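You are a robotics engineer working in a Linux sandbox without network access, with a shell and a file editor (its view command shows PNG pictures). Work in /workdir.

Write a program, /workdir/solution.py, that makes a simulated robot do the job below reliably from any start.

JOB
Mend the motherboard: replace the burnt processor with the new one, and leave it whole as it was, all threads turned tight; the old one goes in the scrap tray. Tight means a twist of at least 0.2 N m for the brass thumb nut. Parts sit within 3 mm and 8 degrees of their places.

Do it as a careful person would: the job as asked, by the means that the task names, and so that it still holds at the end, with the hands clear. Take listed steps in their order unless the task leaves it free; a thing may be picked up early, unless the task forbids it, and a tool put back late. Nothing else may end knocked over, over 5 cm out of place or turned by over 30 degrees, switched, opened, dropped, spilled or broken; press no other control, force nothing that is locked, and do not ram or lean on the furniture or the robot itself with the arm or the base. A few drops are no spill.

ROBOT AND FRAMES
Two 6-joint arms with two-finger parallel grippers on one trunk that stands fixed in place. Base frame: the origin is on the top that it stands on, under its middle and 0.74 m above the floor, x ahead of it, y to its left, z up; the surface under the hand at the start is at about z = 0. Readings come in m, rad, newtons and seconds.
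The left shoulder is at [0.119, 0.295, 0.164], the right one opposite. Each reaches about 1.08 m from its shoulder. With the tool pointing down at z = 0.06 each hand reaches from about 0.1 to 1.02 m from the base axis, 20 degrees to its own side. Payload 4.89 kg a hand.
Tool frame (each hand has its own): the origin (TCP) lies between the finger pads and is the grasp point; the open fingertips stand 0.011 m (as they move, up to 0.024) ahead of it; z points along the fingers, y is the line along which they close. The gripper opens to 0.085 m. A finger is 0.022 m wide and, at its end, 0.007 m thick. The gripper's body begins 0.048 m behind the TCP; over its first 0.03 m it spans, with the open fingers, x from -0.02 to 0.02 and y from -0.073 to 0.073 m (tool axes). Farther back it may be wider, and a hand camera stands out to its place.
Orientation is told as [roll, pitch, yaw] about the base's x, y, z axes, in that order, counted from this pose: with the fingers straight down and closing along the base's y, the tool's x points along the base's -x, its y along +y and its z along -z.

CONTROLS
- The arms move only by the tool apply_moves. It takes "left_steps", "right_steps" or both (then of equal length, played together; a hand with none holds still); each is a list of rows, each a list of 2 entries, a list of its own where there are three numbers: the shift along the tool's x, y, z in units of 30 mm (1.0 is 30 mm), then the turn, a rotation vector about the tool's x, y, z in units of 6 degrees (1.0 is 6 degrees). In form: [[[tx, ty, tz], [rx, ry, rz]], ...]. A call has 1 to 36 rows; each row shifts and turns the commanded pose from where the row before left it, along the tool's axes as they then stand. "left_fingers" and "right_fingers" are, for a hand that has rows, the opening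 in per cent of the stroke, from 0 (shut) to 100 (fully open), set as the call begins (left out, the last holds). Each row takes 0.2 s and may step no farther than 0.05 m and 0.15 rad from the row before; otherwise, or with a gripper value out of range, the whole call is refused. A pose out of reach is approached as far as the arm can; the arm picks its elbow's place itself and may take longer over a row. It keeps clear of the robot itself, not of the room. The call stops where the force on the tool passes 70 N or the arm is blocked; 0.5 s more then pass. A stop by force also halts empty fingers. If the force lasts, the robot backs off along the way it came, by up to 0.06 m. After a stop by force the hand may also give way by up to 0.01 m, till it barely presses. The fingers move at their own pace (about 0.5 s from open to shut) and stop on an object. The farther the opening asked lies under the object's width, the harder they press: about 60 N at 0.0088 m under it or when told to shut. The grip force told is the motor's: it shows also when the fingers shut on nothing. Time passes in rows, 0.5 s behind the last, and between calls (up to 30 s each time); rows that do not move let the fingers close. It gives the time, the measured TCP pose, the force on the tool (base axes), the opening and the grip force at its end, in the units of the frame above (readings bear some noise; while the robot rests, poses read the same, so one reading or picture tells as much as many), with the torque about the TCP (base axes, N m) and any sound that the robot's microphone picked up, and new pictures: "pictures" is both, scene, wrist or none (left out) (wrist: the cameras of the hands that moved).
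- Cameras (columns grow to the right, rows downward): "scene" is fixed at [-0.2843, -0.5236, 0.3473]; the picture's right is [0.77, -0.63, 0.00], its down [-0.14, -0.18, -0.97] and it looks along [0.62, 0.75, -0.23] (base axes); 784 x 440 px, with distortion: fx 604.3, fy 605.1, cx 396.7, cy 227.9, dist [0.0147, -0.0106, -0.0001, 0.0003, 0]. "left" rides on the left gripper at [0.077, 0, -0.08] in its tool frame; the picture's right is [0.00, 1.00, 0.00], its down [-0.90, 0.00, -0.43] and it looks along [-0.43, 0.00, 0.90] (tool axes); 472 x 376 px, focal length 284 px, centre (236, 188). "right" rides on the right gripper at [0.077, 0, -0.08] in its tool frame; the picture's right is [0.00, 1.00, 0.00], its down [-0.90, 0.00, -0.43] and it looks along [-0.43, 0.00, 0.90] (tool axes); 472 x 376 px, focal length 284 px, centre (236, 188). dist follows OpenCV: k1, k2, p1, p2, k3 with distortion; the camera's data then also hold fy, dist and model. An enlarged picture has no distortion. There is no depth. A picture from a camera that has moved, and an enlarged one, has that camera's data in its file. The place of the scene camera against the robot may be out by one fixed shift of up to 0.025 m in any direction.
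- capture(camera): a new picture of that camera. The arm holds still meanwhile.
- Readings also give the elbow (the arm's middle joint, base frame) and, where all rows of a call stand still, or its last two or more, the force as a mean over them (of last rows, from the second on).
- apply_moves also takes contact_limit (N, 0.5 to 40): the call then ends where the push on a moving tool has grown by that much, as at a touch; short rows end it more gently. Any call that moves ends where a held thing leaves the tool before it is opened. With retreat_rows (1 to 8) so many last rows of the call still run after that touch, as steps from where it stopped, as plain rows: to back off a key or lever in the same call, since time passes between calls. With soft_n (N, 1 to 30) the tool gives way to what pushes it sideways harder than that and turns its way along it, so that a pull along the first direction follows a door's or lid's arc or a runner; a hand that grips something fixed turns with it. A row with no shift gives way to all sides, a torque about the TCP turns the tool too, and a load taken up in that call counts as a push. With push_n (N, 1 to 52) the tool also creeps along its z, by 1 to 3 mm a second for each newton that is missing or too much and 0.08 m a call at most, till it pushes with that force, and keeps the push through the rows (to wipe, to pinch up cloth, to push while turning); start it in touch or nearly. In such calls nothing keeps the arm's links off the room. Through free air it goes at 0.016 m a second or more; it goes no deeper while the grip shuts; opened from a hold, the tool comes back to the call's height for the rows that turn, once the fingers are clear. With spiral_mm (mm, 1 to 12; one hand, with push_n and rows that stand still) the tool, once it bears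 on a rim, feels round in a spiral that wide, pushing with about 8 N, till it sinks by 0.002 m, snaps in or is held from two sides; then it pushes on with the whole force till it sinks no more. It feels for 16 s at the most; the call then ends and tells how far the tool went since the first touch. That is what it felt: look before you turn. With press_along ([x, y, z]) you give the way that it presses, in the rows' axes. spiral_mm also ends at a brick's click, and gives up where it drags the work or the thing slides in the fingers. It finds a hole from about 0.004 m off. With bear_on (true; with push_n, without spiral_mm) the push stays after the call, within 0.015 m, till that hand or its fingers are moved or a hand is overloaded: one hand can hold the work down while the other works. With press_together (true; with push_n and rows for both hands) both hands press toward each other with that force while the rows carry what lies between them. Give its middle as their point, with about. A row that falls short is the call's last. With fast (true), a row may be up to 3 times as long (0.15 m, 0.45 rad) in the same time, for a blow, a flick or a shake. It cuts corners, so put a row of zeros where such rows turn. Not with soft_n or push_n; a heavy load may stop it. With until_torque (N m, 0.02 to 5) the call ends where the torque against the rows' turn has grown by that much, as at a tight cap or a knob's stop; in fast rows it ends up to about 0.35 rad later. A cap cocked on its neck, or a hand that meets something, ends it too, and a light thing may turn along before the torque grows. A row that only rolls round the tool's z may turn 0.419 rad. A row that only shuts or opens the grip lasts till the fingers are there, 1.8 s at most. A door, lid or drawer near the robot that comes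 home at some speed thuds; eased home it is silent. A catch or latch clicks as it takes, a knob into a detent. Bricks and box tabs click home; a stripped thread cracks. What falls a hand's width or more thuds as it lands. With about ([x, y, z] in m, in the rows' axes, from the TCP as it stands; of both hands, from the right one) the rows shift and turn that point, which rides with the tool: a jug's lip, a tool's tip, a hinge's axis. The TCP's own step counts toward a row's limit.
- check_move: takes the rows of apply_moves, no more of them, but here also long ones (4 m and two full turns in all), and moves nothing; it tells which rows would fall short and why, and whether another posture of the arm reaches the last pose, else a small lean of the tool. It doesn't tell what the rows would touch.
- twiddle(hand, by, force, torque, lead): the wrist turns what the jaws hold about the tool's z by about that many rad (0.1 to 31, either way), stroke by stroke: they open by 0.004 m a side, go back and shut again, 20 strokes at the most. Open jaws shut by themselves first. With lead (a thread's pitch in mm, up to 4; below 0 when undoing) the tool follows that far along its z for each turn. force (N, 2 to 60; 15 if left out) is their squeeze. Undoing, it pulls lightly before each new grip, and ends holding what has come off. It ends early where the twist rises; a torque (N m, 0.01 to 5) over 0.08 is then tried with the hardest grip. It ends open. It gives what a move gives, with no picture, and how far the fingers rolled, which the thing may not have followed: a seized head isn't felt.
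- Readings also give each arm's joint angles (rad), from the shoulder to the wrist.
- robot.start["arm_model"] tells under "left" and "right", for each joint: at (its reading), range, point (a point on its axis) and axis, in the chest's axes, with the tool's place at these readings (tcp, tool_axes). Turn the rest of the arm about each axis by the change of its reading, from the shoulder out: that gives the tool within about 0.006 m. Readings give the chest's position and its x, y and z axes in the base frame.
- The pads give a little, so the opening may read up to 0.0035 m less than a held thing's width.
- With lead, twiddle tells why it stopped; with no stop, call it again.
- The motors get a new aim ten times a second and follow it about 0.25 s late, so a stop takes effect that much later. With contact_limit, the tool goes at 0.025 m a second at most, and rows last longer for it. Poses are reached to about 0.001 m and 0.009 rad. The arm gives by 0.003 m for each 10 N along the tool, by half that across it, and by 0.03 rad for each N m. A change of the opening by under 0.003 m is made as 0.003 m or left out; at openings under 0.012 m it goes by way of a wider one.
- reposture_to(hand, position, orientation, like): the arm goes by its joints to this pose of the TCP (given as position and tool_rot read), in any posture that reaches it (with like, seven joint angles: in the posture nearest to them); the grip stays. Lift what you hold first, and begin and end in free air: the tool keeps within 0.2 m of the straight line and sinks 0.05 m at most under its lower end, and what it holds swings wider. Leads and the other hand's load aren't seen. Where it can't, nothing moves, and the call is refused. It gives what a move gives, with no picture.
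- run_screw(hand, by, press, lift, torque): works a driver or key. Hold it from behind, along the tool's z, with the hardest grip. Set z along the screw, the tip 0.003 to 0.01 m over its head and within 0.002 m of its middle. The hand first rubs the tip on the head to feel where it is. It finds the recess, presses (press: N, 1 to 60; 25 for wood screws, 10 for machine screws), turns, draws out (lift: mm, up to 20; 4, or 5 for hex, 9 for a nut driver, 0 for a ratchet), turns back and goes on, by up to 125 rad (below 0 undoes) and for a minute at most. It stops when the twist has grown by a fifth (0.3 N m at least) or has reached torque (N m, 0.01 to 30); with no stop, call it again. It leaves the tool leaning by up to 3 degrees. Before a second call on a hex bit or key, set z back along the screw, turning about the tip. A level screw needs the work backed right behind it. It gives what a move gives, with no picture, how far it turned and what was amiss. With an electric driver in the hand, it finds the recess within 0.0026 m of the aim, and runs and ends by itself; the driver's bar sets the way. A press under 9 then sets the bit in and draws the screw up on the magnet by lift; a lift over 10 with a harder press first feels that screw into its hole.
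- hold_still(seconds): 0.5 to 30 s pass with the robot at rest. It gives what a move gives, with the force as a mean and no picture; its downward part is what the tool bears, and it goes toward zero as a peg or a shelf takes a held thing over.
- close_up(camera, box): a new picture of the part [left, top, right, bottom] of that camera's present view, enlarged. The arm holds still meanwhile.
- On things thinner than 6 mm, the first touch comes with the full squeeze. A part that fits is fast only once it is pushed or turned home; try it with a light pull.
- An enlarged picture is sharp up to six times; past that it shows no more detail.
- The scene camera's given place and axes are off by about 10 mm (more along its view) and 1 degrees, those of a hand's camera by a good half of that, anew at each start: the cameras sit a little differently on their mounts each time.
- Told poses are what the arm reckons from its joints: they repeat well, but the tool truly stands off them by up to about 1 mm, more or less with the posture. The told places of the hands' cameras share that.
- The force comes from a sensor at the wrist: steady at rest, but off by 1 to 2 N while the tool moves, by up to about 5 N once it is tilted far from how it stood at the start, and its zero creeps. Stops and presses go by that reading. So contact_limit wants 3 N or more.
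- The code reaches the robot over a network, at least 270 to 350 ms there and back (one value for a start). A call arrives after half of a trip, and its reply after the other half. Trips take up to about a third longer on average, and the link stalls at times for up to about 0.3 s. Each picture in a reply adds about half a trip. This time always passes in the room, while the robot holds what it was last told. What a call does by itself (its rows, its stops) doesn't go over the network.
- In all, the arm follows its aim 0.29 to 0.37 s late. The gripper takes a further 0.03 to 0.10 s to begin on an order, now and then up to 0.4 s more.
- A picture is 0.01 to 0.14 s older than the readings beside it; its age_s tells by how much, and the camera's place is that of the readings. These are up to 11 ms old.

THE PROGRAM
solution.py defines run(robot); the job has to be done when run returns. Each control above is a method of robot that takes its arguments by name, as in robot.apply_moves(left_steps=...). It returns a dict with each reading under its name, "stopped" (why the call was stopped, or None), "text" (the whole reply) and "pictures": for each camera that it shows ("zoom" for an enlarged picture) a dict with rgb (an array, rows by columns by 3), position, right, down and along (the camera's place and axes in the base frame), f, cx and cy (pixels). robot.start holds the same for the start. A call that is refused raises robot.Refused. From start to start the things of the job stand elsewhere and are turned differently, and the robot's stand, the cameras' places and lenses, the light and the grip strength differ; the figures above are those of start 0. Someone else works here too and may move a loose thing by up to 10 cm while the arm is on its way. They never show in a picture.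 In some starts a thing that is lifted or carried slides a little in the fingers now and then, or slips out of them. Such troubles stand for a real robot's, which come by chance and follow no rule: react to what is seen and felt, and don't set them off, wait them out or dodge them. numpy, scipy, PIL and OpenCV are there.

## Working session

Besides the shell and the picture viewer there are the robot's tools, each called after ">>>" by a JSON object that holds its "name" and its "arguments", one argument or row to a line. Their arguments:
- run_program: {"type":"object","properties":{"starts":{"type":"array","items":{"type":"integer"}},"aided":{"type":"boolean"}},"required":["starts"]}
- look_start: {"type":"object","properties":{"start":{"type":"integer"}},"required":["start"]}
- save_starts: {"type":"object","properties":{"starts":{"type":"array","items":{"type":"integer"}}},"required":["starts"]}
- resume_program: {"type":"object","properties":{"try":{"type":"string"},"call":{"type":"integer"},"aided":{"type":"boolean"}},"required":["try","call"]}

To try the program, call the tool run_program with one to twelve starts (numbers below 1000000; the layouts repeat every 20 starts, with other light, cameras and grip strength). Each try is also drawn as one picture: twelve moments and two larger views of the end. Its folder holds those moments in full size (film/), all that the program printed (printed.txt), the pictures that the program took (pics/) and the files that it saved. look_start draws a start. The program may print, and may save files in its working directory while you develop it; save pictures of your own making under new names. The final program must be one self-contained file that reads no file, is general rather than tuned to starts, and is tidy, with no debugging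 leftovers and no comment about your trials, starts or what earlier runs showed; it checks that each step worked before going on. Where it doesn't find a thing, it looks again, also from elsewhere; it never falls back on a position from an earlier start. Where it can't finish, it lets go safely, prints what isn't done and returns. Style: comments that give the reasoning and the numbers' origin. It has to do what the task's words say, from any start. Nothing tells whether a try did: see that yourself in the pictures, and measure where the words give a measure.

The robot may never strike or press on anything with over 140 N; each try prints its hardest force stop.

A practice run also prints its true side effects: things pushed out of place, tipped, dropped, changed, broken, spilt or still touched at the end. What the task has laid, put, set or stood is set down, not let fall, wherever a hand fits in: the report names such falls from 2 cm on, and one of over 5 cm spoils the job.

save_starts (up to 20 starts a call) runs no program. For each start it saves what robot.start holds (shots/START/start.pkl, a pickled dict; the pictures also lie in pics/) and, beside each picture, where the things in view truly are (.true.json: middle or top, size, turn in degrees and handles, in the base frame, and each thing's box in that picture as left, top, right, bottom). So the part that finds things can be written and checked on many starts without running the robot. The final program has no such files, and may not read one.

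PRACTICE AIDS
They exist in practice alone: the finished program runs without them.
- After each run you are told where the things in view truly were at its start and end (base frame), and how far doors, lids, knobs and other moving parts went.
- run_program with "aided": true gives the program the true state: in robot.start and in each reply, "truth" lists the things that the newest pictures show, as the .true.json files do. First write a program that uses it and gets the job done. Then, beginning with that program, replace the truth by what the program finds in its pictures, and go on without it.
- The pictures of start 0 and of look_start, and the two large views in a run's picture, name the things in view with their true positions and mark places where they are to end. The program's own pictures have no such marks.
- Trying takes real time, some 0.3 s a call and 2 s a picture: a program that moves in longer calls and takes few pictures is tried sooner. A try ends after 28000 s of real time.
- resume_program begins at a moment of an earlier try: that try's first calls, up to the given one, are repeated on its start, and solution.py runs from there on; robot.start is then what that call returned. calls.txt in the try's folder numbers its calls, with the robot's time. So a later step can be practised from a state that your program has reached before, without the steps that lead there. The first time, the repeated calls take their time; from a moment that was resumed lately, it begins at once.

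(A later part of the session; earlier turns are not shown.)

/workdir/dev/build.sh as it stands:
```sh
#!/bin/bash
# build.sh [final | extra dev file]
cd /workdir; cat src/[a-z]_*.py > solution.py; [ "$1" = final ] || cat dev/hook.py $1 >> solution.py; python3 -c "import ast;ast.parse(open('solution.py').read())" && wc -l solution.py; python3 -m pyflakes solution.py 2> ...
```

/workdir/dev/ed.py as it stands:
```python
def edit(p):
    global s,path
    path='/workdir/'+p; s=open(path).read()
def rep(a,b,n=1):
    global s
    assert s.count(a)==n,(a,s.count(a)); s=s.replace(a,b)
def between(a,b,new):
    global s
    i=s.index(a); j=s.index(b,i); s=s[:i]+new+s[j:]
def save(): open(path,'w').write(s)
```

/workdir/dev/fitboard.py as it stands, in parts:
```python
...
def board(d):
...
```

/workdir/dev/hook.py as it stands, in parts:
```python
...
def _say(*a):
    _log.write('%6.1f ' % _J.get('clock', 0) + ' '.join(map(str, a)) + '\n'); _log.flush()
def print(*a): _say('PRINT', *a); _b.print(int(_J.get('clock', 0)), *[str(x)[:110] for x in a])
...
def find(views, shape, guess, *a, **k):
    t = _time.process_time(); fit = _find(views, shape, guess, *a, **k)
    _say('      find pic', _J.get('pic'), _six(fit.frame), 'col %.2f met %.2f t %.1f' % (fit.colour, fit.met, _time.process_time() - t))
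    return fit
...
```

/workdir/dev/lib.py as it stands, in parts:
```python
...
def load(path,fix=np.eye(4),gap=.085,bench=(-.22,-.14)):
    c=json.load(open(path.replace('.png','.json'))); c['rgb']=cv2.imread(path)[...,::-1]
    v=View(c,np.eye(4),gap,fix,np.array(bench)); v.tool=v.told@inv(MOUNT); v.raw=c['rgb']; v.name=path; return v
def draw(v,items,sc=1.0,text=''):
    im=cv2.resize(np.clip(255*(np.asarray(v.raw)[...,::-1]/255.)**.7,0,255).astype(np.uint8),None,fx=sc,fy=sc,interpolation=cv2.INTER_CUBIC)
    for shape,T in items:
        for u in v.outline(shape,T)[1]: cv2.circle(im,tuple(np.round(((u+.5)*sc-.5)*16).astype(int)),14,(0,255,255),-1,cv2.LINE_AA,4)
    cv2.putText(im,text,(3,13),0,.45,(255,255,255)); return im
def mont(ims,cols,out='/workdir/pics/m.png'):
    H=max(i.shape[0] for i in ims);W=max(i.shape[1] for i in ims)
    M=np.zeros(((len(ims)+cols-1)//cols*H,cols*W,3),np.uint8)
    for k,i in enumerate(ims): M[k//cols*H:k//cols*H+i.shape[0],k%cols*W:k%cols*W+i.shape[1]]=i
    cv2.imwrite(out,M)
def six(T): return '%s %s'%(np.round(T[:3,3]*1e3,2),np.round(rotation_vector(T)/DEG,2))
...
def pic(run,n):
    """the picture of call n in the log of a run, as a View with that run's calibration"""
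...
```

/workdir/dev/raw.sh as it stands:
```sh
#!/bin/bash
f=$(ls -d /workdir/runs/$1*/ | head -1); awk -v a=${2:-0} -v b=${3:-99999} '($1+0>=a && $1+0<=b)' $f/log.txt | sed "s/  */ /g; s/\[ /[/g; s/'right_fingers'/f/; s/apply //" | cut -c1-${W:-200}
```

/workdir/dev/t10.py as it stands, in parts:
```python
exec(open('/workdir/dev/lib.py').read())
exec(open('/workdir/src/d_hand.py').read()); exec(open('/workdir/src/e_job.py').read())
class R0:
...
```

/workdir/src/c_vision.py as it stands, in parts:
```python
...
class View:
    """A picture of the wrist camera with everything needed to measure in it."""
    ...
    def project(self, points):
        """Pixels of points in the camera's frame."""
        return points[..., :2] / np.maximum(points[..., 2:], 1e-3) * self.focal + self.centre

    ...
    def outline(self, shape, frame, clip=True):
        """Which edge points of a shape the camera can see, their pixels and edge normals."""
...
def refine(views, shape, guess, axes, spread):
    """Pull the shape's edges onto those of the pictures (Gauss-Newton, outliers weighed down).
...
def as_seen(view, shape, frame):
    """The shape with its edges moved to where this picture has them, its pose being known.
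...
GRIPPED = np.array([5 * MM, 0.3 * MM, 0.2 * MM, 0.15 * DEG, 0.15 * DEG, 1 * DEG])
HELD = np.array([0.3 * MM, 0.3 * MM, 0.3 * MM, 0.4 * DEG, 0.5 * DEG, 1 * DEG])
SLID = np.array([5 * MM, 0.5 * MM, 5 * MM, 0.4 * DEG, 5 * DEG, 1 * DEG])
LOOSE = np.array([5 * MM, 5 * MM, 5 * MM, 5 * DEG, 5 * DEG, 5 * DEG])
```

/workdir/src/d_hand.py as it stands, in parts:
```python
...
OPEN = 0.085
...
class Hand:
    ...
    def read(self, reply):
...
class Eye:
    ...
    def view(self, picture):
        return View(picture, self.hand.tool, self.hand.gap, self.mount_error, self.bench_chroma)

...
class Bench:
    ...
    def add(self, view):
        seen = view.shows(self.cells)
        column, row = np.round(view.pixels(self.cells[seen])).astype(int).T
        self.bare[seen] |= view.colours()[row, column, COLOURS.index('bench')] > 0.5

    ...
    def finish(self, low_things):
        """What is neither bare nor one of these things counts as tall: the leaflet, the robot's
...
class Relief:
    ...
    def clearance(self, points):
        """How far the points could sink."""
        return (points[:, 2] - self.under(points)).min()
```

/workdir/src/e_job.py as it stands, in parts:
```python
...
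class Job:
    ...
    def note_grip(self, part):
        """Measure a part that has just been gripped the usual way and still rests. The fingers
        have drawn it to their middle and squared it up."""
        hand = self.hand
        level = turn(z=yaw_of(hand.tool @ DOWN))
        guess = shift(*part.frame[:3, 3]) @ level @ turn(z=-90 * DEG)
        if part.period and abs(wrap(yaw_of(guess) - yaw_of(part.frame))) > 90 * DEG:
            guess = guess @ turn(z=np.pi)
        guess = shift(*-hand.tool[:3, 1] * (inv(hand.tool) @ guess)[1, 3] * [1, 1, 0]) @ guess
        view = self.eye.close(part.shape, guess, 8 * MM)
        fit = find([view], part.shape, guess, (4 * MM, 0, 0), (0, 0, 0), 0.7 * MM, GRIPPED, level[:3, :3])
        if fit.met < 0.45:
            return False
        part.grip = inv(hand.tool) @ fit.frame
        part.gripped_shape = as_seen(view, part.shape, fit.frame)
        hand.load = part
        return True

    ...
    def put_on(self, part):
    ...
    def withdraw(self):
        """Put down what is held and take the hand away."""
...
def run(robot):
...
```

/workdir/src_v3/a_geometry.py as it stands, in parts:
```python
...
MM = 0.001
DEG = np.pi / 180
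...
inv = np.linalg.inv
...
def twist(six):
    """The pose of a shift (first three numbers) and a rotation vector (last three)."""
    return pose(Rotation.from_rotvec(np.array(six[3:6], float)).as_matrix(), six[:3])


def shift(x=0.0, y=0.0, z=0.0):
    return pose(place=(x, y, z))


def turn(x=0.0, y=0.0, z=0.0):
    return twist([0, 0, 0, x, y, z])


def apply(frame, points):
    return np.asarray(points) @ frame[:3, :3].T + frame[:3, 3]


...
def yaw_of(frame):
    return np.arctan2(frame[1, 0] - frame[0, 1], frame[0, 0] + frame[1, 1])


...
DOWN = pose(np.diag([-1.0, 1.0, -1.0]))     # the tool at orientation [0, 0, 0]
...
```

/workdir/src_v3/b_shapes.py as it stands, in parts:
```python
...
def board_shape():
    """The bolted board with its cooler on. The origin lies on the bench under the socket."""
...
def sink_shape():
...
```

View /workdir/pics/m.png

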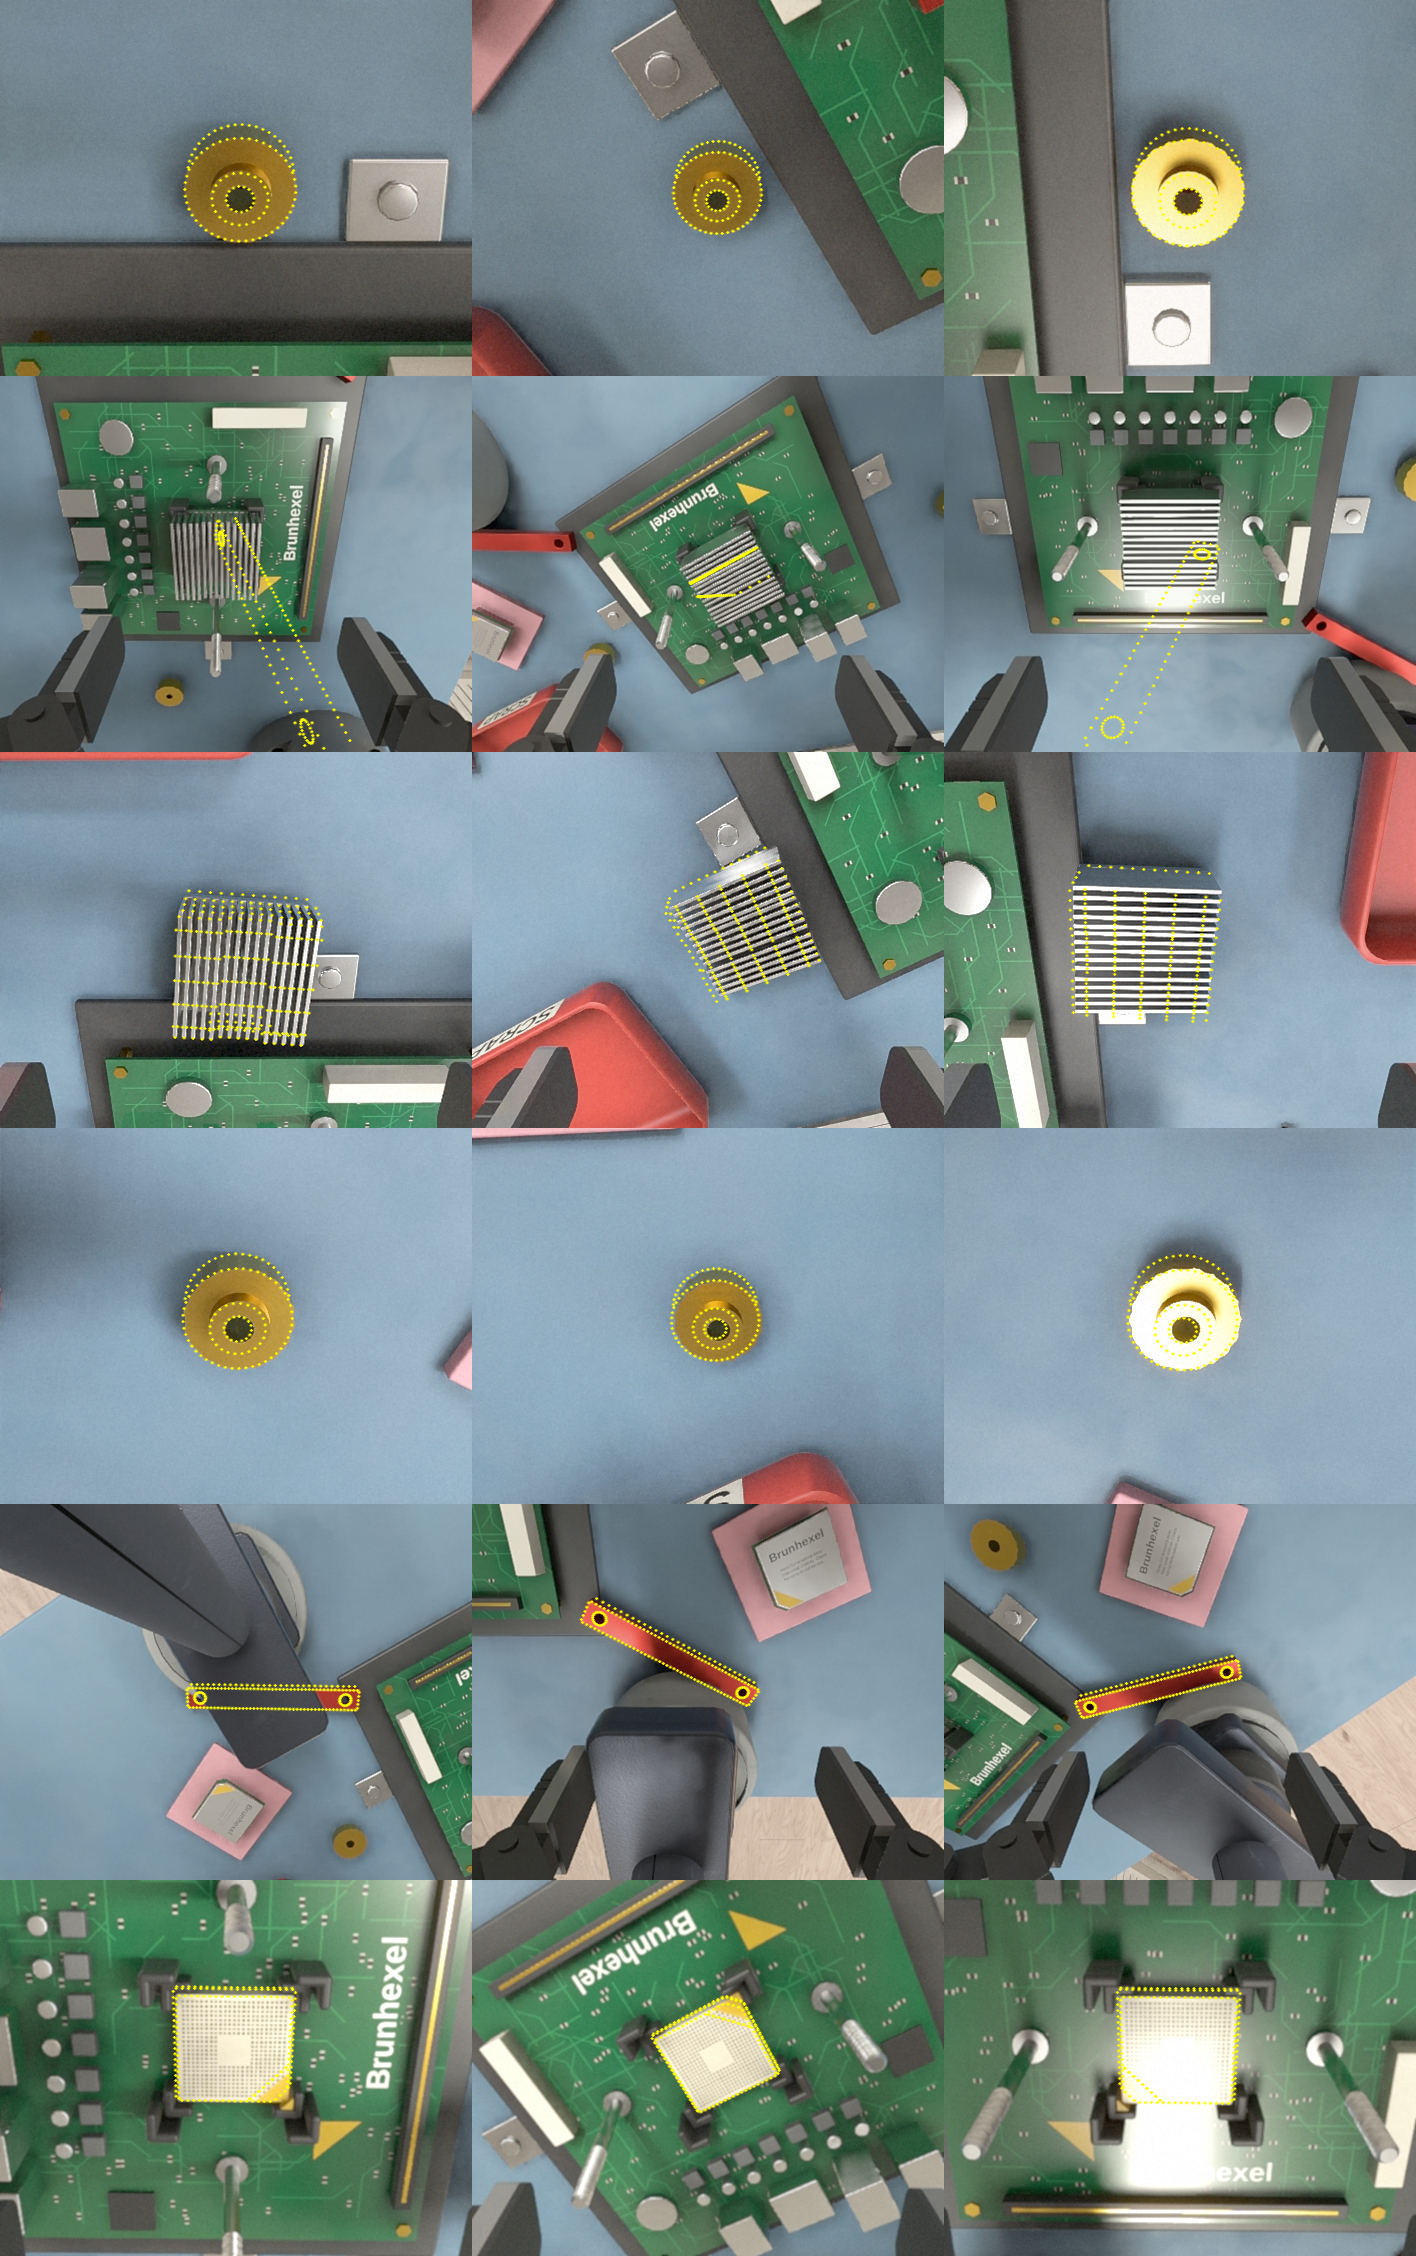

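```bash
cd /workdir && ls dev/ runs/ | head -100; grep -l "_dev" dev/*.py; W=260 dev/raw.sh 019_start18 1255 1275; W=200 dev/raw.sh 019_start16 1480 1625 | grep -v 'check:' | head -70
```

```text
dev/:
an.py
base.py
build.sh
bundle0.py
cal0.pkl
cal1.pkl
cal2.pkl
drops.py
e1.py
e10.py
e2.py
e3.py
e4.py
e5.py
e6.py
e7.py
e8.py
e9.py
ed.py
events.py
fitboard.py
flip.py
hook.py
lg.sh
lib.py
mock.py
mont.py
raw.sh
rect.py
room.py
show.py
show.sh
t1.py
t10.py
t2.py
t3.py
t4.py
t5.py
t6.py
t7.py
t8.py
t9.py
up.py
vis0.py

runs/:
002_start1
003_start2
004_start4
005_start4
006_start4
007_start4
008_start4
009_start4
010_start4
011_start17
012_start0
012_start10
012_start12
012_start16
012_start17
012_start2
012_start4
012_start5
012_start7
012_start9
013_start4
014_start4
015_start0
015_start1
015_start2
015_start3
015_start5
015_start6
015_start7
015_start8
016_start0
016_start10
016_start2
016_start3
016_start4
016_start5
016_start6
016_start9
017_start11
017_start12
017_start13
017_start14
018_start12
018_start13
019_start15
019_start16
019_start17
019_start18
dev/flip.py
dev/hook.py
dev/up.py
1255.0 #711 9 {f: 44.7} [246.1 -211. 62.3] [-0.1 -0.1 90.1] F [0.3, -0.1, 1.1] Mz 0.02 gap 37.5 0.1 
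1256.5 #712 2 [245.2 -211.1 50.9] [-0.1 -0.1 90.1] F [0.7, -0.1, 0.7] Mz 0.01 gap 37.5 0.1 
1258.7 #713 6 {'contact_limit': 5} [245.7 -211.8 26.5] [0. -0.1 89.6] F [0.0, -0.3, 1.2] Mz 0.0 gap 37.5 0.0 
1260.1 #714 1 {f: 18.4} [245.7 -211.8 26.5] [0.3 0.3 89.6] F [0.4, -0.4, 1.6] Mz 0.01 gap 25.2 38.7 
1260.1 #715 close_up [181, 193, 301, 289] 
1260.1 find pic 715 [245.6 -211. 0.1][0. -0. -0.4] col 0.72 met 0.79 t 0.1
1260.1 GRIP first thumb nut [245.6 -211. 0.1][0. -0. -0.4] in tool [-1. -0. 26.4] T [211 229 8] y70.0 t0 [246 -212 8] y75.0 t0
1262.6 #716 4 [245.5 -212. 38. ] [0.3 0.3 89.6] F [0.7, -0.4, -0.3] Mz -0.01 gap 25.2 38.6 
1262.6 OFFER first thumb nut
1267.3 #718 16 [169.3 -117. 133.2] [0. 0.1 90. ] F [-0.2, 0.1, 0.4] Mz -0.01 gap 25.2 38.5 
1267.3 PRINT DROP first thumb nut [169.3 -116.1 106.8][0.2 -0.3 0. ]
1269.3 #719 1 {f: 36.7} [169.3 -117. 133.1] [0. 0.2 90. ] F [0.0, 0.2, 1.3] Mz -0.02 gap 31.2 0.0 
1269.3 PRINT The first thumb nut has slipped out of the fingers.
1270.9 #720 3 [169.2 -117.2 182.7] [0. 0.1 90. ] F [0.2, 0.1, 0.1] Mz -0.01 gap 31.2 0.1 
1270.9 PICK first thumb nut
1270.9 LOCATE first thumb nut
1270.9 PRINT Looking for the first thumb nut.
1274.4 #723 9 {f: 100.0} [150.1 -100. 250.1] [0. 0.2 90. ] F [0.1, -0.3, 1.7] Mz -0.01 gap 85.2 0.0 
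1274.4 #724 capture 
1274.4 SUSPECTS pic 724 [[207, 198, 25]] T [211 229 8] y70.0 t0 [688 -623 13] y66.0 t111
1482.2 #761 15 {f: 100.0} [252.1 -169.9 149.6] [0.4 0.2 89.8] F [0.6, -2.0, 1.1] Mz -0.01 gap 85.1 0.1 
1482.2 #762 close_up [108, 40, 375, 252] 
1482.2 find pic 762 [250.1 -170.5 0. ][-0.1 -0.2 -90.2] col 0.99 met 0.93 t 0.2
1482.2 SIGHT scrap tray True [250.1 -170.5 0. ][-0.1 -0.2 -90.2] T [250 -170 13] y-90.0 t0
1482.2 PICK burnt processor
1482.2 LOCATE burnt processor
1487.8 #765 17 {f: 100.0} [164.9 100.7 116.4] [0.1 -0.1 89.8] F [1.2, -1.8, 1.1] Mz 0.0 gap 85.1 0.2 
1487.8 #766 close_up [172, 127, 309, 236] 
1487.8 find pic 766 [164.5 100.2 26. ][-0. 0. -0.4] col 1.00 met 0.81 t 0.2
1487.8 SIGHT burnt processor True [164.5 100.2 26. ][-0. 0. -0.4] T [165 100 29] y-90.0 t0
1490.3 #769 2 {f: 61.2} [164.5 100.2 80.9] [0.1 -0.1 89.8] F [0.6, -1.9, 1.0] Mz 0.01 gap 52.1 0.1 
1491.7 #770 2 [164.8 100. 70.4] [-0.3 0.2 89.8] F [1.0, -2.1, 1.8] Mz 0.02 gap 52.1 0.1 
1493.8 #771 6 {'contact_limit': 5} [164.9 100.1 45.8] [0.2 0. 89.3] F [0.8, -1.6, 0.8] Mz 0.02 gap 52.1 0.0 
1495.2 #772 1 {f: 35.3} [165. 100.1 46. ] [0.2 0. 89.3] F [1.1, -1.8, 1.6] Mz 0.01 gap 40.1 45.2 
1495.2 #773 close_up [160, 193, 327, 326] 
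1495.2 find pic 773 [164.2 100.4 25.9][-0. -0. -1.2] col 0.35 met 0.60 t 0.1
1495.2 GRIP burnt processor [164.2 100.4 25.9][-0. -0. -1.2] in tool [-0.3 0.7 20.1] T [165 100 29] y-90.0 t0
1497.7 #774 5 [165.1 100. 61.6] [0.2 -0.1 89.3] F [1.0, -1.8, 0.6] Mz -0.01 gap 40.1 44.3 
1505.5 #777 31 [249.5 -170.9 62.2] [-0.2 -0.2 0.5] F [0.8, -1.7, 0.0] Mz 0.0 gap 40.1 45.4 
1505.5 #778 close_up [14, 11, 472, 376] 
1505.5 find pic 778 [250.6 -169.2 0.2][-0.1 -0.2 -90.1] col 0.65 met 0.88 t 0.2
1505.5 SIGHT scrap tray True [250.6 -169.2 0.2][-0.1 -0.2 -90.1] T [250 -170 13] y-90.0 t0
1505.5 SET_DOWN burnt processor
1507.9 #780 3 [250.1 -170.8 42.4] [0.2 -0.3 0. ] F [0.8, -1.9, 0.8] Mz 0.01 gap 40.1 44.5 
1510.8 #781 11 {'contact_limit': 5} [249.6 -171.5 26.8] [-0.2 -0.1 0.5] F [0.8, -1.8, 1.7] Mz 0.02 gap 40.1 45.0 >> stopped in row 10 (right hand): the force on the tool changed by as much as was aske
1512.1 #782 1 {f: 61.3} [249.6 -171.5 26.7] [-0.2 -0.1 0.5] F [0.5, -2.1, 1.4] Mz 0.01 gap 52.4 0.1 
1513.9 #783 4 [249.7 -171.9 51.9] [-0.2 -0.1 0.5] F [0.8, -1.7, 1.1] Mz 0.0 gap 52.4 0.1 
1513.9 LOCATE scrap tray
1519.3 #786 19 {f: 100.0} [250.8 -169.5 149.8] [0.1 -0.1 90. ] F [0.9, -1.6, 0.8] Mz 0.0 gap 85.1 0.0 
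1519.3 #787 close_up [108, 39, 375, 252] 
1519.3 find pic 787 [250.2 -170.4 0.4][-0.1 -0.2 -90.2] col 1.00 met 0.89 t 0.2
1519.3 SIGHT scrap tray True [250.2 -170.4 0.4][-0.1 -0.2 -90.2] T [250 -170 13] y-90.0 t0
1519.3 LOCATE burnt processor
1525.2 #790 19 {f: 100.0} [249.8 -170.3 98.3] [0.1 0.2 -0.1] F [0.4, -1.5, 0.7] Mz 0.0 gap 85.1 0.1 
1525.2 #791 close_up [173, 126, 307, 233] 
1525.2 find pic 791 [250.1 -170.8 4. ][0. -0. -90.5] col 1.00 met 0.86 t 0.2
1525.2 SIGHT burnt processor True [250.1 -170.8 4. ][0. -0. -90.5] T [250 -172 7] y180.0 t0
1525.2 PUT_ON new processor
1525.2 PICK new processor
1525.2 LOCATE new processor
1530.4 #794 15 {f: 100.0} [41.1 -107.9 104.8] [-0.2 0.1 62. ] F [1.4, -1.4, 0.5] Mz 0.01 gap 85.1 0.1 
1530.4 #795 close_up [173, 127, 311, 237] 
1530.4 find pic 795 [40. -109.4 16.2][0.1 0.1 -28. ] col 1.00 met 0.86 t 0.2
1530.4 SIGHT new processor True [40. -109.4 16.2][0.1 0.1 -28. ] T [40 -110 19] y-118.0 t0
1533.0 #798 2 {f: 61.2} [39.9 -109.6 70.9] [0.3 0.1 62. ] F [1.2, -1.7, 1.4] Mz 0.02 gap 52.4 0.1 
1534.3 #799 2 [39.9 -109.4 61.2] [-0.2 -0.2 62. ] F [0.8, -1.0, 1.6] Mz 0.02 gap 52.4 0.1 
1536.7 #800 7 {'contact_limit': 5} [40.3 -109. 35.2] [0.4 -0.2 62. ] F [1.0, -1.7, 1.5] Mz 0.01 gap 52.4 0.0 
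1538.1 #801 1 {f: 35.3} [40.3 -109. 35.4] [0.4 -0.1 62. ] F [0.9, -1.2, 1.2] Mz 0.02 gap 40.1 44.2 
1538.1 #802 close_up [159, 192, 328, 327] 
1538.1 find pic 802 [39.5 -108.8 16. ][-0.1 0. -28.3] col 0.87 met 0.71 t 0.1
1538.1 GRIP new processor [39.5 -108.8 16. ][-0.1 0. -28.3] in tool [0.3 0.7 19.4] T [40 -109 19] y-118.0 t0
1540.4 #803 4 [40.1 -108.9 46.9] [0.4 -0.1 62. ] F [1.3, -1.6, 0.3] Mz 0.0 gap 40.1 44.4 
1540.4 OFFER new processor
1546.8 #805 26 [165.8 100.6 63.6] [0.5 -0.1 89.9] F [1.3, -1.5, 1.4] Mz 0.02 gap 40.1 43.5 
1546.8 #806 close_up [148, 180, 344, 336] 
1546.8 find pic 806 [164.7 102. 42.4][2. 0.1 -0.5] col 0.78 met 0.78 t 0.2
1546.8 HELD new processor change [-0.2 0.1 -0.1][-0.1 -0.1 0.1] middle [164.7 100.5 47.1][-0.2 0. -0.3] T [166 100 47] y-90.0 t0
1549.0 #807 3 {'contact_limit': 8} [166.5 99.9 55.4] [0.3 -0.3 90.2] F [1.1, -1.7, 1.4] Mz 0.02 gap 40.1 43.8 
1550.4 #808 2 {'contact_limit': 8} [166.1 101.4 55.2] [0.4 -0.3 90.2] F [0.9, -1.3, 1.3] Mz 0.02 gap 40.1 44.5 
1551.8 #809 2 {'contact_limit': 8} [166.4 100. 55.7] [0.4 -0.3 89.7] F [1.4, -1.3, 0.9] Mz 0.01 gap 40.1 43.9 
1553.2 #810 2 {'contact_limit': 8} [166.4 99.9 55.3] [0.6 -0.4 90. ] F [1.0, -1.5, 1.0] Mz 0.01 gap 40.1 44.3 
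1555.4 #811 7 {'contact_limit': 5} [165.7 100.9 47.5] [0.6 -0.4 90. ] F [0.2, -1.2, 1.8] Mz -0.01 gap 40.1 44.5 >> stopped in row 7 (right hand): the force on the tool changed by as much as was asked;
1555.4 #812 close_up [148, 180, 344, 336] 
1555.4 find pic 812 [164.5 102.4 26.5][2.1 0.2 -0.4] col 0.23 met 0.64 t 0.2
1555.4 HELD new processor change [-0.1 0.1 0. ][0.1 0. -0.1] middle [164.5 101. 31. ][0.2 0.2 -0.3] T [165 101 31] y-90.0 t0
1563.2 #813 2 {'push_n': 6, 'spiral_mm': 4} [164.9 100.9 45.7] [0.2 0.2 89.7] F [2.2, -1.8, 2.0] Mz 0.03 gap 40.1 44.0 >> the right tool went since the first touch: [-0.0007, -0.0001, -0.0018] / stopp
1563.2 #814 close_up [149, 180, 345, 336] 
1563.2 find pic 814 [163.9 101.5 25. ][1. -0.3 -0.5] col 0.27 met 0.69 t 0.2
1563.2 HELD new processor change [0.1 -0.2 -0.2][0. 0. 0.1] middle [163.9 100.6 29.1][-0.4 -0.2 -0.5] T [165 100 29] y-90.0 t0
1565.2 #815 1 {f: 61.2} [164.9 100.9 45.6] [0.3 0.2 89.7] F [1.2, -1.6, 1.5] Mz 0.01 gap 52.4 0.1 
```

```bash
cd /workdir && cat dev/up.py dev/flip.py; W=220 dev/raw.sh 019_start16 1566 1625 | grep -v 'check:' | head -60; W=220 dev/raw.sh 019_start16 0 75 | grep -v 'check:\|#'; cat runs/019_start16/calls.txt | sed -n '1,8p;830,845p' | cut -c1-200
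```

```text
def _dev(robot):
    job=Job(robot); h=job.hand
    h.rise(0.4); h.move(upright(0.42,-0.5,0.4,0))
    for a in (70,110):
        h.move(shift(0.42,-0.4,0.42)@turn(x=a*DEG)@turn(z=-90*DEG)@DOWN)
        job.eye.wide()
    h.move(upright(0.42,-0.5,0.4,0))
    for a in (80,115):
        h.move(shift(0.5,-0.35,0.42)@turn(z=30*DEG)@turn(y=-a*DEG)@turn(z=np.pi)@DOWN)
        job.eye.wide()
def _photo(job, part, tag):
    c = apply(part.frame, part.shape.middle)
    _say('PHOTO', part.name, tag, _six(part.frame), 'from pic', job.robot.n)
    for hover in job.hovers(c, 0.25): job.travel(hover, 0.085); job.eye.wide(); break
    job.views_round(c, part.shape.radius + 0.015)
    _say('PHOTO END', job.robot.n, 'T', _truth(part.name))
    t = [t for t in _J['truth'] if part.name.split()[-1 if 'proc' not in part.name else 0] in t['name'] and 'centre' in t]
    t = min(t, key=lambda t: np.linalg.norm(np.array(t['centre']) - c))
    return t
def _flip(job, part, downs, tag):
    job.set_right(part, downs); part.lost = False
    return _photo(job, part, tag)
def _dev(robot):
    k = _J['start']
    if k not in (4, 6, 9): return _run(robot)
    job = Job(robot); job.survey(); hand = job.hand
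    def attempt(f):
        try: f()
        except (Trouble, Dropped) as e: _say('PRINT dev', repr(e)); hand.load = None; hand.rise(.2)
    if k == 4:
        job.take_off(job.fan)
        attempt(lambda: (_flip(job, job.fan, [(X, 1), (-X, 1)], 'side'), _flip(job, job.fan, [(Z, 1)], 'upside down')))
        job.take_off(job.nuts[0]); n = job.nuts[0]
        attempt(lambda: (_flip(job, n, [(d, r) for d, r in n.shape.downs if r == 1], 'side'), setattr(n.shape, 'tipping', .5), _flip(job, n, [(Z, 0)], 'upside down')))
    if k == 9:
        job.locate(job.new); g = job.usual_grasp(job.new, job.new.frame).tool
        attempt(lambda: _flip(job, job.new, [(Z, 0)], 'topple'))
        c = apply(job.new.frame, job.new.shape.middle); job.views_round(c * [1, 1, 0], 0.05)
        job.travel(job.raised(g), 0.052); job.eye.close(job.pad.shape, job.pad.frame, 0.005); hand.move(shift(z=-.005) @ g, step=0.01, contact_limit=5); hand.set_gap(0.034); _say('PRINT pedestal', hand.gap, hand.force); hand.release(0.052); hand.rise(.1)
    if k == 6:
        for p in (job.fan, *job.nuts, job.bar, job.sink): job.take_off(p)
        job.pick(job.old); job.set_down(job.old, job.free_place(job.old)); job.sight(job.old, job.old.frame)
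        g = job.usual_grasp(job.old, job.old.seat).tool
        job.travel(job.raised(g), 0.052); job.eye.close(job.sink.shape, job.old.seat, 0.01); hand.move(shift(z=.005) @ g); hand.move(shift(z=-.005) @ g, step=0.003, contact_limit=5); hand.set_gap(0.030); _say('PRINT socket', hand.gap, hand.force, hand.tool[:3, 3] - g[:3, 3]); hand.release(0.052); hand.rise(.14)
        attempt(lambda: (_flip(job, job.sink, [(X, 1), (-X, 1)], 'side x'), _flip(job, job.sink, [(Z, 1)], 'upside down'), _flip(job, job.sink, [(Y, 1), (-Y, 1)], 'side y')))
        attempt(lambda: (_photo(job, job.bar, 'upright'), _flip(job, job.bar, [(Y, 1), (-Y, 1)], 'end'), _flip(job, job.bar, [(Z, 1)], 'upside down')))
    job.withdraw()
1567.0 #816 4 [165. 100.8 70.7] [0.3 0.2 89.7] F [1.3, -1.6, 0.5] Mz -0.01 gap 52.4 0.0 
1569.1 #819 3 {f: 100.0} [165. 100.7 138.6] [0. -0.3 90.1] F [0.9, -1.6, 0.5] Mz -0.01 gap 85.1 0.1 
1569.1 #820 close_up [173, 120, 309, 228] 
1575.7 #823 23 {f: 100.0} [164.9 100. 140.4] [-0.2 -0.1 -29.9] F [1.2, -1.8, 0.7] Mz 0.0 gap 85.1 0.1 
1575.7 #824 close_up [157, 106, 325, 240] 
1575.7 find pic 824 [165.3 100.9 25.3][1.8 0. -0.4] col 0.78 met 0.80 t 0.2
1575.7 MISFIT new processor 1.32 [0.1 0.5 -0.7][1.8 0. -0.3] T [165 100 29] y-90.0 t0
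1575.7 PUT_ON heat sink
1575.7 PICK heat sink
1575.7 LOCATE heat sink
1582.7 #827 24 {f: 100.0} [357.7 -379.9 104.2] [-0.2 0.1 84. ] F [1.1, -1.1, 0.9] Mz 0.0 gap 85.1 0.0 
1582.7 #828 close_up [156, 114, 325, 249] 
1582.7 find pic 828 [358.6 -379.2 0.2][0.1 -0. -5.9] col 1.00 met 0.91 t 0.3
1582.7 SIGHT heat sink True [358.6 -379.2 0.2][0.1 -0. -5.9] T [359 -379 13] y-96.0 t0
1586.1 #831 2 {f: 77.6} [359.2 -378.6 68. ] [0.1 -0.1 84. ] F [1.2, -1.8, 1.7] Mz 0.03 gap 66.3 0.1 
1587.5 #832 2 [358.9 -379.6 58.9] [0.1 -0.1 84. ] F [1.0, -1.3, 1.7] Mz 0.02 gap 66.3 0.1 
1589.8 #833 7 {'contact_limit': 5} [358.3 -379.2 33. ] [-0.3 -0.2 84.4] F [1.2, -1.6, 1.4] Mz 0.02 gap 66.3 0.0 
1591.2 #834 1 {f: 47.1} [358.3 -379.2 33.1] [-0.4 -0.1 84.4] F [1.3, -1.8, 1.9] Mz 0.02 gap 50.0 47.4 
1591.2 #835 close_up [133, 170, 354, 346] 
1591.2 find pic 835 [358.7 -379.2 0.4][0. -0. -6.1] col 0.07 met 0.62 t 0.1
1591.2 GRIP heat sink [358.7 -379.2 0.4][0. -0. -6.1] in tool [0. -0.2 32.7] T [358 -379 13] y-96.0 t0
1593.5 #836 4 [358.1 -379.3 45. ] [-0.3 -0.2 84.4] F [1.2, -1.1, -0.4] Mz 0.0 gap 50.0 47.0 
1593.5 OFFER heat sink
1602.0 #838 36 [174.7 68.6 139.7] [-0.2 -0.2 89.8] F [0.9, -1.2, 0.6] Mz 0.0 gap 50.0 47.3 
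1604.4 #839 7 [165.3 100. 84.4] [-0.2 -0.2 90.3] F [0.4, -1.8, 1.1] Mz 0.01 gap 50.0 47.3 
1604.4 #840 close_up [120, 158, 368, 356] 
1604.4 find pic 840 [165.5 90. 49.1][-28.6 0.1 -0.5] col 0.56 met 0.56 t 0.3
1604.4 HELD heat sink change [-0. -10.1 -2.6][-28.7 -0.2 -0.4] middle [165.6 96.2 60.5][-28.6 0.1 -0.5] T [165 100 65] y-90.0 t0
1604.4 FREE_PLACE heat sink
1604.4 PLACE [390. -360. 0.][0. 0. 44.5]
1604.4 SET_DOWN heat sink
1614.0 #843 36 [345.6 -295.6 66.8] [-0.8 -24. 128.5] F [0.4, -1.9, 0.2] Mz -0.04 gap 50.0 47.1 
1616.5 #844 8 [395.1 -365.8 54.3] [-0.5 -28.5 135.5] F [0.2, -2.1, 0.0] Mz -0.07 gap 50.0 47.6 
1619.3 #845 11 {'contact_limit': 5} [395.8 -365.9 40.5] [-0.4 -29. 135.5] F [0.2, -2.1, 2.0] Mz -0.06 gap 50.0 47.5 >> stopped in row 10 (right hand): the force on the tool changed by as much as was asked; the commanded 
1620.6 #846 1 {f: 72.9} [395.8 -365.9 40.5] [-0.4 -29. 135.5] F [0.3, -2.3, 1.7] Mz -0.07 gap 61.9 0.0 
1622.4 #847 4 [395.5 -365.8 64.9] [-0.4 -29. 135.5] F [0.0, -2.0, 0.6] Mz -0.08 gap 61.9 0.1 
1622.4 PICK heat sink
1622.4 LOCATE heat sink
1622.4 PRINT Looking for the heat sink.
 0.0 /workdir/runs/019_start16 16
 0.0 SURVEY 
 14.4 CALIBRATE 
 23.6 find pic 13 [160.6 95.7 9.9][-0.5 0.3 0.4] col 0.94 met 0.91 t 0.2
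 28.1 find pic 16 [169.6 95.6 10.3][-0.2 -0.4 0.4] col 0.46 met 0.91 t 0.2
 30.7 find pic 19 [169.1 95.3 9.6][-0.3 -0.4 0.4] col 0.67 met 0.91 t 0.2
 35.9 find pic 22 [159.4 100.5 9.8][-0.5 0.4 0.3] col 0.95 met 0.93 t 0.2
 38.8 find pic 25 [165.9 101.1 3.2][0.8 -0.3 -0.2] col 0.81 met 0.66 t 0.2
 43.3 find pic 28 [161.3 105.3 9. ][0.3 0.5 0.4] col 0.95 met 0.94 t 0.2
 46.0 find pic 31 [160.4 105.1 9.6][0.2 0.5 0.4] col 0.95 met 0.91 t 0.2
 50.5 find pic 34 [170. 104.6 9.9][0.5 -0.2 0.4] col 0.94 met 0.92 t 0.2
 53.0 find pic 37 [169.4 103.9 9.6][0.4 -0.3 0.4] col 0.89 met 0.91 t 0.2
 53.0 CAL [-1.5 -3.1 9.6][-0.5 -0.8 0.3] [165.2 100.4 0. ][0. 0. -0.2]
 53.0 find pic 37 [251.8 -170.6 -0.3][-0.2 -0.2 -91. ] col 0.68 met 0.67 t 0.0
 53.0 find pic 37 [40.5 -108.3 0.2][0.1 0.1 -27.8] col 0.57 met 0.95 t 0.0
 53.0 TAKE_OFF fan
 53.0 PICK fan
 53.0 LOCATE fan
 61.1 find pic 41 [164.5 100.5 68. ][-0. -0. -0.] col 0.81 met 0.89 t 0.2
 61.1 SIGHT fan True [164.5 100.5 68. ][-0. -0. -0.] T [165 100 83] y-90.0 t0
 68.7 find pic 48 [164.4 100.3 68. ][-0. -0. -0.1] col 0.68 met 0.71 t 0.1
 68.7 GRIP fan [164.4 100.3 68. ][-0. -0. -0.1] in tool [0.5 0.8 22.1] T [165 100 83] y-90.0 t0
 71.3 FREE_PLACE fan
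 71.3 PLACE [190. 280. 0.][0. 0. -0.1]
 71.3 SET_DOWN fan
1 1.5 s apply_moves
2 3.3 s apply_moves
3 5.0 s apply_moves
4 8.6 s apply_moves
5 8.9 s capture
6 11.8 s apply_moves
7 12.1 s capture
8 14.4 s apply_moves
830 1584.0 s check_move
831 1586.1 s apply_moves
832 1587.5 s apply_moves
833 1589.8 s apply_moves
834 1591.2 s apply_moves
835 1591.5 s close_up
836 1593.5 s apply_moves
837 1593.9 s check_move
838 1602.0 s apply_moves
839 1604.4 s apply_moves
840 1604.7 s close_up
841 1605.5 s check_move
842 1605.8 s check_move
843 1614.0 s apply_moves
844 1616.5 s apply_moves
845 1619.3 s apply_moves
```

```bash
cd /workdir && cat > dev/t11.py <<'E'
exec(open('/workdir/dev/lib.py').read())
r='019_start16'; b=board_shape(); rough=shift(.165,.1,0)
sight=[]
for n in (13,16,19,22,25,28,31,34,37):
    v=pic(r,n); v.camera=v.told
    f=find([v],b,rough,(0.03,0.03,0.021),(0,0,4*DEG),3*MM,LOOSE,count=2); print(n,six(f.frame),round(f.met,2))
    seen,px,_=v.outline(b,f.frame); sight.append((v,b.points[seen][::3],px[::3]))
spread = np.array([8 * MM] * 3 + [0.6 * DEG] * 3 + [0.03, 0.03, 5 * DEG])
def unknowns(x):
    x = x * spread
    return twist(x[:6]), shift(*rough[:2, 3] + x[6:8]) @ turn(z=yaw_of(rough) + x[8])
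def misfit(x):
    error, frame = unknowns(x)
    return np.concatenate([x] + [(view.project(apply(inv(view.told @ error) @ frame, points)) - pixels).ravel() / 1.5 for view, points, pixels in sight])
s=np.zeros(9)
for loss in ('soft_l1','cauchy'): s=optimize.least_squares(misfit,s,loss=loss).x; print([six(u) for u in unknowns(s)])
E=unknowns(s)[0]
sh=sink_shape(); ims=[]
for e in (None,E):
    g=pic(r,835); h=pic(r,840)
    if e is not None: g.camera=g.told@e; h.camera=h.told@e
    level=turn(z=yaw_of(g.tool@DOWN)); guess=shift(.3586,-.3792,0)@level@turn(z=-90*DEG)
    guess = shift(*-g.tool[:3, 1] * (inv(g.tool) @ guess)[1, 3] * [1, 1, 0]) @ guess
    f=find([g],sh,guess,(4*MM,0,0),(0,0,0),.7*MM,GRIPPED,level[:3,:3]); print('grip',six(f.frame),f.colour,f.met)
    grip=inv(g.tool)@f.frame; s2=as_seen(g,sh,f.frame); ex=h.tool@grip; ax=h.tool[:3,:3]
    a=refine([h],s2,ex,ax,HELD); c=find([h],s2,ex,(15*MM,0,15*MM),(0,42*DEG,0),1.5*MM,SLID,ax,count=6)
    print('held',six(a.frame),a.colour,a.met,'slid',six(c.frame),c.colour,c.met)
    ims+=[draw(g,[(sh,f.frame)],.75),draw(h,[(s2,a.frame)],.75),draw(h,[(s2,c.frame)],.75)]
mont(ims,3)
E
python3 dev/t11.py
```

```text
13 [160.55  95.72   9.91] [-0.54  0.26  0.35] 0.91
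16 [169.56  95.65  10.28] [-0.21 -0.39  0.42] 0.91
19 [169.05  95.32   9.55] [-0.3  -0.43  0.44] 0.91
22 [159.37 100.5    9.76] [-0.54  0.42  0.26] 0.93
25 [160.68  96.84   9.8 ] [-0.45  0.23  0.34] 0.93
28 [161.29 105.3    8.98] [0.25 0.53 0.38] 0.94
31 [160.41 105.12   9.56] [0.18 0.54 0.41] 0.91
34 [170.04 104.59   9.85] [ 0.47 -0.18  0.42] 0.92
37 [169.43 103.88   9.64] [ 0.44 -0.26  0.4 ] 0.91
['[-3.15 -2.75 10.03] [-0.45 -0.48  0.27]', '[164.99 100.28   0.  ] [ 0.    0.   -0.04]']
['[-3.14 -2.75 10.03] [-0.45 -0.48  0.27]', '[164.99 100.28   0.  ] [ 0.    0.   -0.04]']
grip [ 358.73 -379.09    0.17] [ 0.01  0.   -6.13] 0.05410469527306418 0.6164433931907118
held [165.48 100.21  51.9 ] [ 0.08  0.14 -0.23] 0.0070117791686214355 0.7441123543887095 slid [165.53  88.32  49.2 ] [-32.52  -0.04  -0.59] 0.641652863439813 0.5532159089723403
grip [ 358.31 -379.16    0.15] [ 0.01  0.   -5.82] 0.8126479253855581 0.9029978150507172
held [165.08 100.11  51.86] [0.03 0.12 0.12] 0.7014252445658141 0.9349834644030012 slid [165.08 100.11  51.85] [0.03 0.12 0.12] 0.709743595670891 0.9349401274893746
```

View /workdir/pics/m.png

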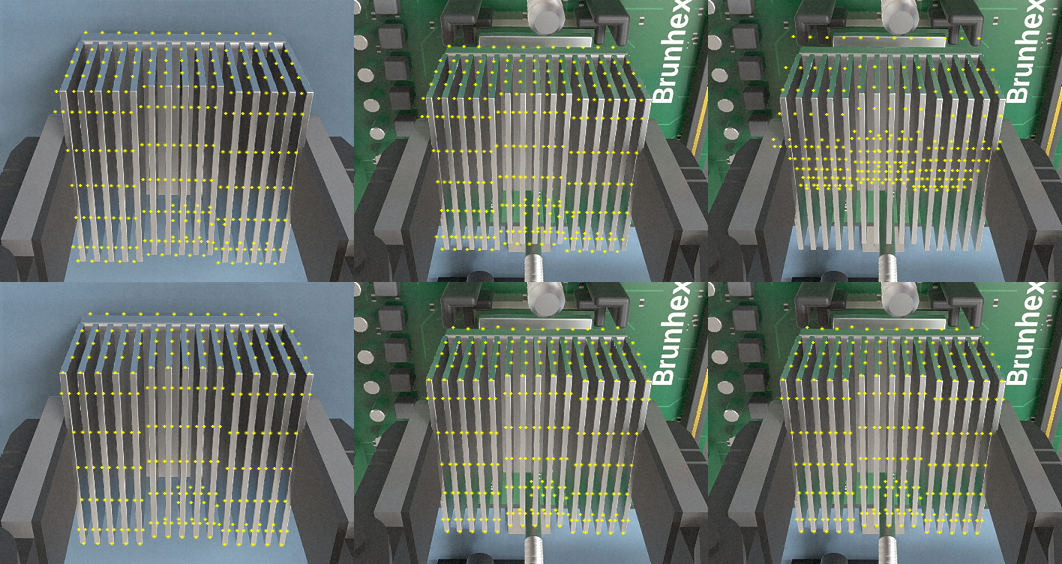

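```bash
cd /workdir && python3 - <<'E'
exec(open('dev/ed.py').read())
edit('src/e_job.py')
rep("fit = find([view], part.shape, guess, (4 * MM, 0, 0), (0, 0, 0), 0.7 * MM, GRIPPED, level[:3, :3])",
    "fit = find([view], part.shape, guess, (4 * MM, 1.4 * MM, 0), (0, 0, 0), 0.7 * MM, GRIPPED, level[:3, :3])")
save()
E
cat > dev/restore.py <<'E'
import glob as _glob, json as _json
def _restore(robot, run, frames):
    """a Job as it stood in that run: calibration and bench map from its pictures"""
    d = '/workdir/runs/%s/' % run; k = int(run.split('start')[1]) % 20; _J['start'] = k
    first = _pk.load(open('/workdir/shots/%d/start.pkl' % k, 'rb'))
    now = robot.start; robot.start = first; job = Job(robot); job.hand.read(now)
    cal = np.load(d + 'cal.npz'); job.eye.mount_error, job.board.frame, job.eye.bench_chroma = cal['e'], cal['b'], cal['c']
    files = sorted((f for f in _glob.glob(d + 'pics/*right.png') if '/000_' not in f), key=lambda f: int(f.split('/')[-1].split('_')[0]))[:12]
    for f in files:
        c = _json.load(open(f.replace('.png', '.json'))); c['rgb'] = cv2.imread(f)[..., ::-1]
        v = View(c, np.eye(4), OPEN, cal['e'], cal['c']); v.tool = v.told @ inv(job.eye.mount); job.bench.add(v)
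    for p in job.parts: p.seat = p.frame = job.board.frame @ p.in_board
    for name, (x, y, z, yaw) in frames.items():
        th = job.nuts[int(name[-1])] if name.startswith('nut') else getattr(job, name)
        th.frame = shift(x * MM, y * MM, z * MM) @ turn(z=yaw * DEG)
    job.bench.finish((job.board, job.tray, job.pad))
    return job
E
W=150 dev/lg.sh 019_start18 0 1270 | grep 'SIGHT' | awk '{k=$3" "$4; a[k]=$0} END{for(k in a) print a[k]}'; W=150 dev/raw.sh 019_start18 50 56 | grep 'find'
```

```text
 429.7 SIGHT second thumb nut True [210.3 229.8 0. ][0. 0. -0.1] T [211 229 8] y70.0 t0 [240 -201 8] y70.0 t0
 959.2 SIGHT burnt processor True [251.2 -318.7 3.9][-0.1 0. -179.9] T [251 -320 7] y90.0 t0
 200.8 SIGHT fan True [159.7 130.3 -0.1][-0.1 -0. 0.8] T [160 130 15] y-89.0 t0
1203.3 SIGHT clamp bar True [165.3 -49.8 57.2][1.2 -1.7 0.2] T [165 -50 61] y-90.0 t180
 948.4 SIGHT scrap tray True [250.1 -319.9 0.3][0.2 -0.1 90.1] T [250 -320 13] y-90.0 t0
 970.2 SIGHT new processor True [41.7 -177.4 16.1][0. 0. -35.5] T [42 -178 19] y-125.0 t0
1097.6 SIGHT heat sink True [340.5 -490.5 0.2][0.1 0. 84.5] T [340 -491 13] y-6.0 t0
1250.3 SIGHT first thumb nut True [245.5 -211.3 0. ][0. 0. 0.1] T [211 229 8] y70.0 t0 [246 -212 8] y74.0 t0
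 53.8 find pic 34 [167.3 -49.4 -8.3][0.2 -0.2 -0.8] col 0.91 met 0.83 t 0.2
```

```bash
cd /workdir && W=150 dev/raw.sh 019_start18 56 70 | grep 'find\|CAL'; cat > dev/r1.py <<'E'
exec(open('/workdir/dev/restore.py').read())
def _dev(robot):
    job = _restore(robot, '019_start18', dict(tray=(250.1,-319.9,0,90), pad=(41.7,-177.4,0,-35.5), fan=(159.7,130.3,0,.8), old=(251.2,-318.7,4,180), nut1=(210.3,229.8,0,0), nut0=(169.3,-116.1,106.8,0)))
    cv2.imwrite('map.png', np.dstack([job.bench.bare.reshape(job.bench.form) * 255, np.clip(job.bench.clearance.reshape(job.bench.form) * 1000, 0, 255), (job.bench.clearance.reshape(job.bench.form) == 0) * 255]).astype(np.uint8))
    _say('bench', job.bench.low, job.bench.high); np.savez('cal.npz', e=job.eye.mount_error, b=job.board.frame, c=job.eye.bench_chroma)
    job.nuts[0].doubtful = True
    try: job.put_on(job.nuts[0])
    except Trouble as e: print(e)
    job.withdraw()
E
dev/build.sh dev/r1.py
```

```text
 56.6 find pic 37 [166.8 -49.7 -8.4][0.2 -0.1 -0.9] col 0.74 met 0.81 t 0.2
 56.6 CAL [-2.6 3.1 -7.6][-0.1 0.1 -0.9] [164.6 -49.6 0. ][0. 0. 0.1]
 56.6 find pic 37 [252.1 -322.2 -0.1][0. -0. 90.3] col 0.54 met 0.56 t 0.0
 56.6 find pic 37 [40.1 -176.5 0.1][-0. 0. -35.7] col 0.43 met 0.94 t 0.0
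 65.6 find pic 41 [164.5 -49.5 67.9][-0.1 -0. -0. ] col 0.88 met 0.76 t 0.2
2021 solution.py
```

>>> {"name": "resume_program", "arguments": {
  "try": "runs/019_start18",
  "call": 720,
  "aided": true
}}

```text
start 18: the program ran to its end; ended at 1660 s after 201 calls; force stops 0; side effects: none; picture: runs/020_start18/film.png
truly, at the start (base frame, m): new processor middle [0.042, -0.178, 0.019], turned -125.0 degrees; heat sink middle [0.165, -0.05, 0.044], turned -90.0 degrees; clamp bar middle [0.165, -0.05, 0.06], turned -90.0 degrees; brass thumb nut middle [0.165, 0.0, 0.073], turned -90.0 degrees; brass thumb nut middle [0.165, -0.1, 0.073], turned -90.0 degrees; cooling fan middle [0.165, -0.05, 0.083], turned -90.0 degrees; scrap tray inside top [0.25, -0.32, 0.004], turned -90.0 degrees; cooler leaflet middle [0.452, -0.032, 0.133], turned -81.0 degrees
truly, at the end (base frame, m): heat sink middle [0.165, -0.05, 0.045], turned -90.0 degrees; clamp bar middle [0.165, -0.049, 0.061], turned -91.0 degrees; brass thumb nut middle [0.688, -0.623, 0.013], turned 66.0 degrees; cooling fan middle [0.16, 0.13, 0.015], turned -89.0 degrees; burnt processor middle [0.251, -0.32, 0.007], turned 90.0 degrees; scrap tray inside top [0.25, -0.32, 0.004], turned -90.0 degrees; scrap tray middle [0.25, -0.32, 0.013], turned -90.0 degrees
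0 Looking for the first thumb nut.
1654 cannot find the first thumb nut
```

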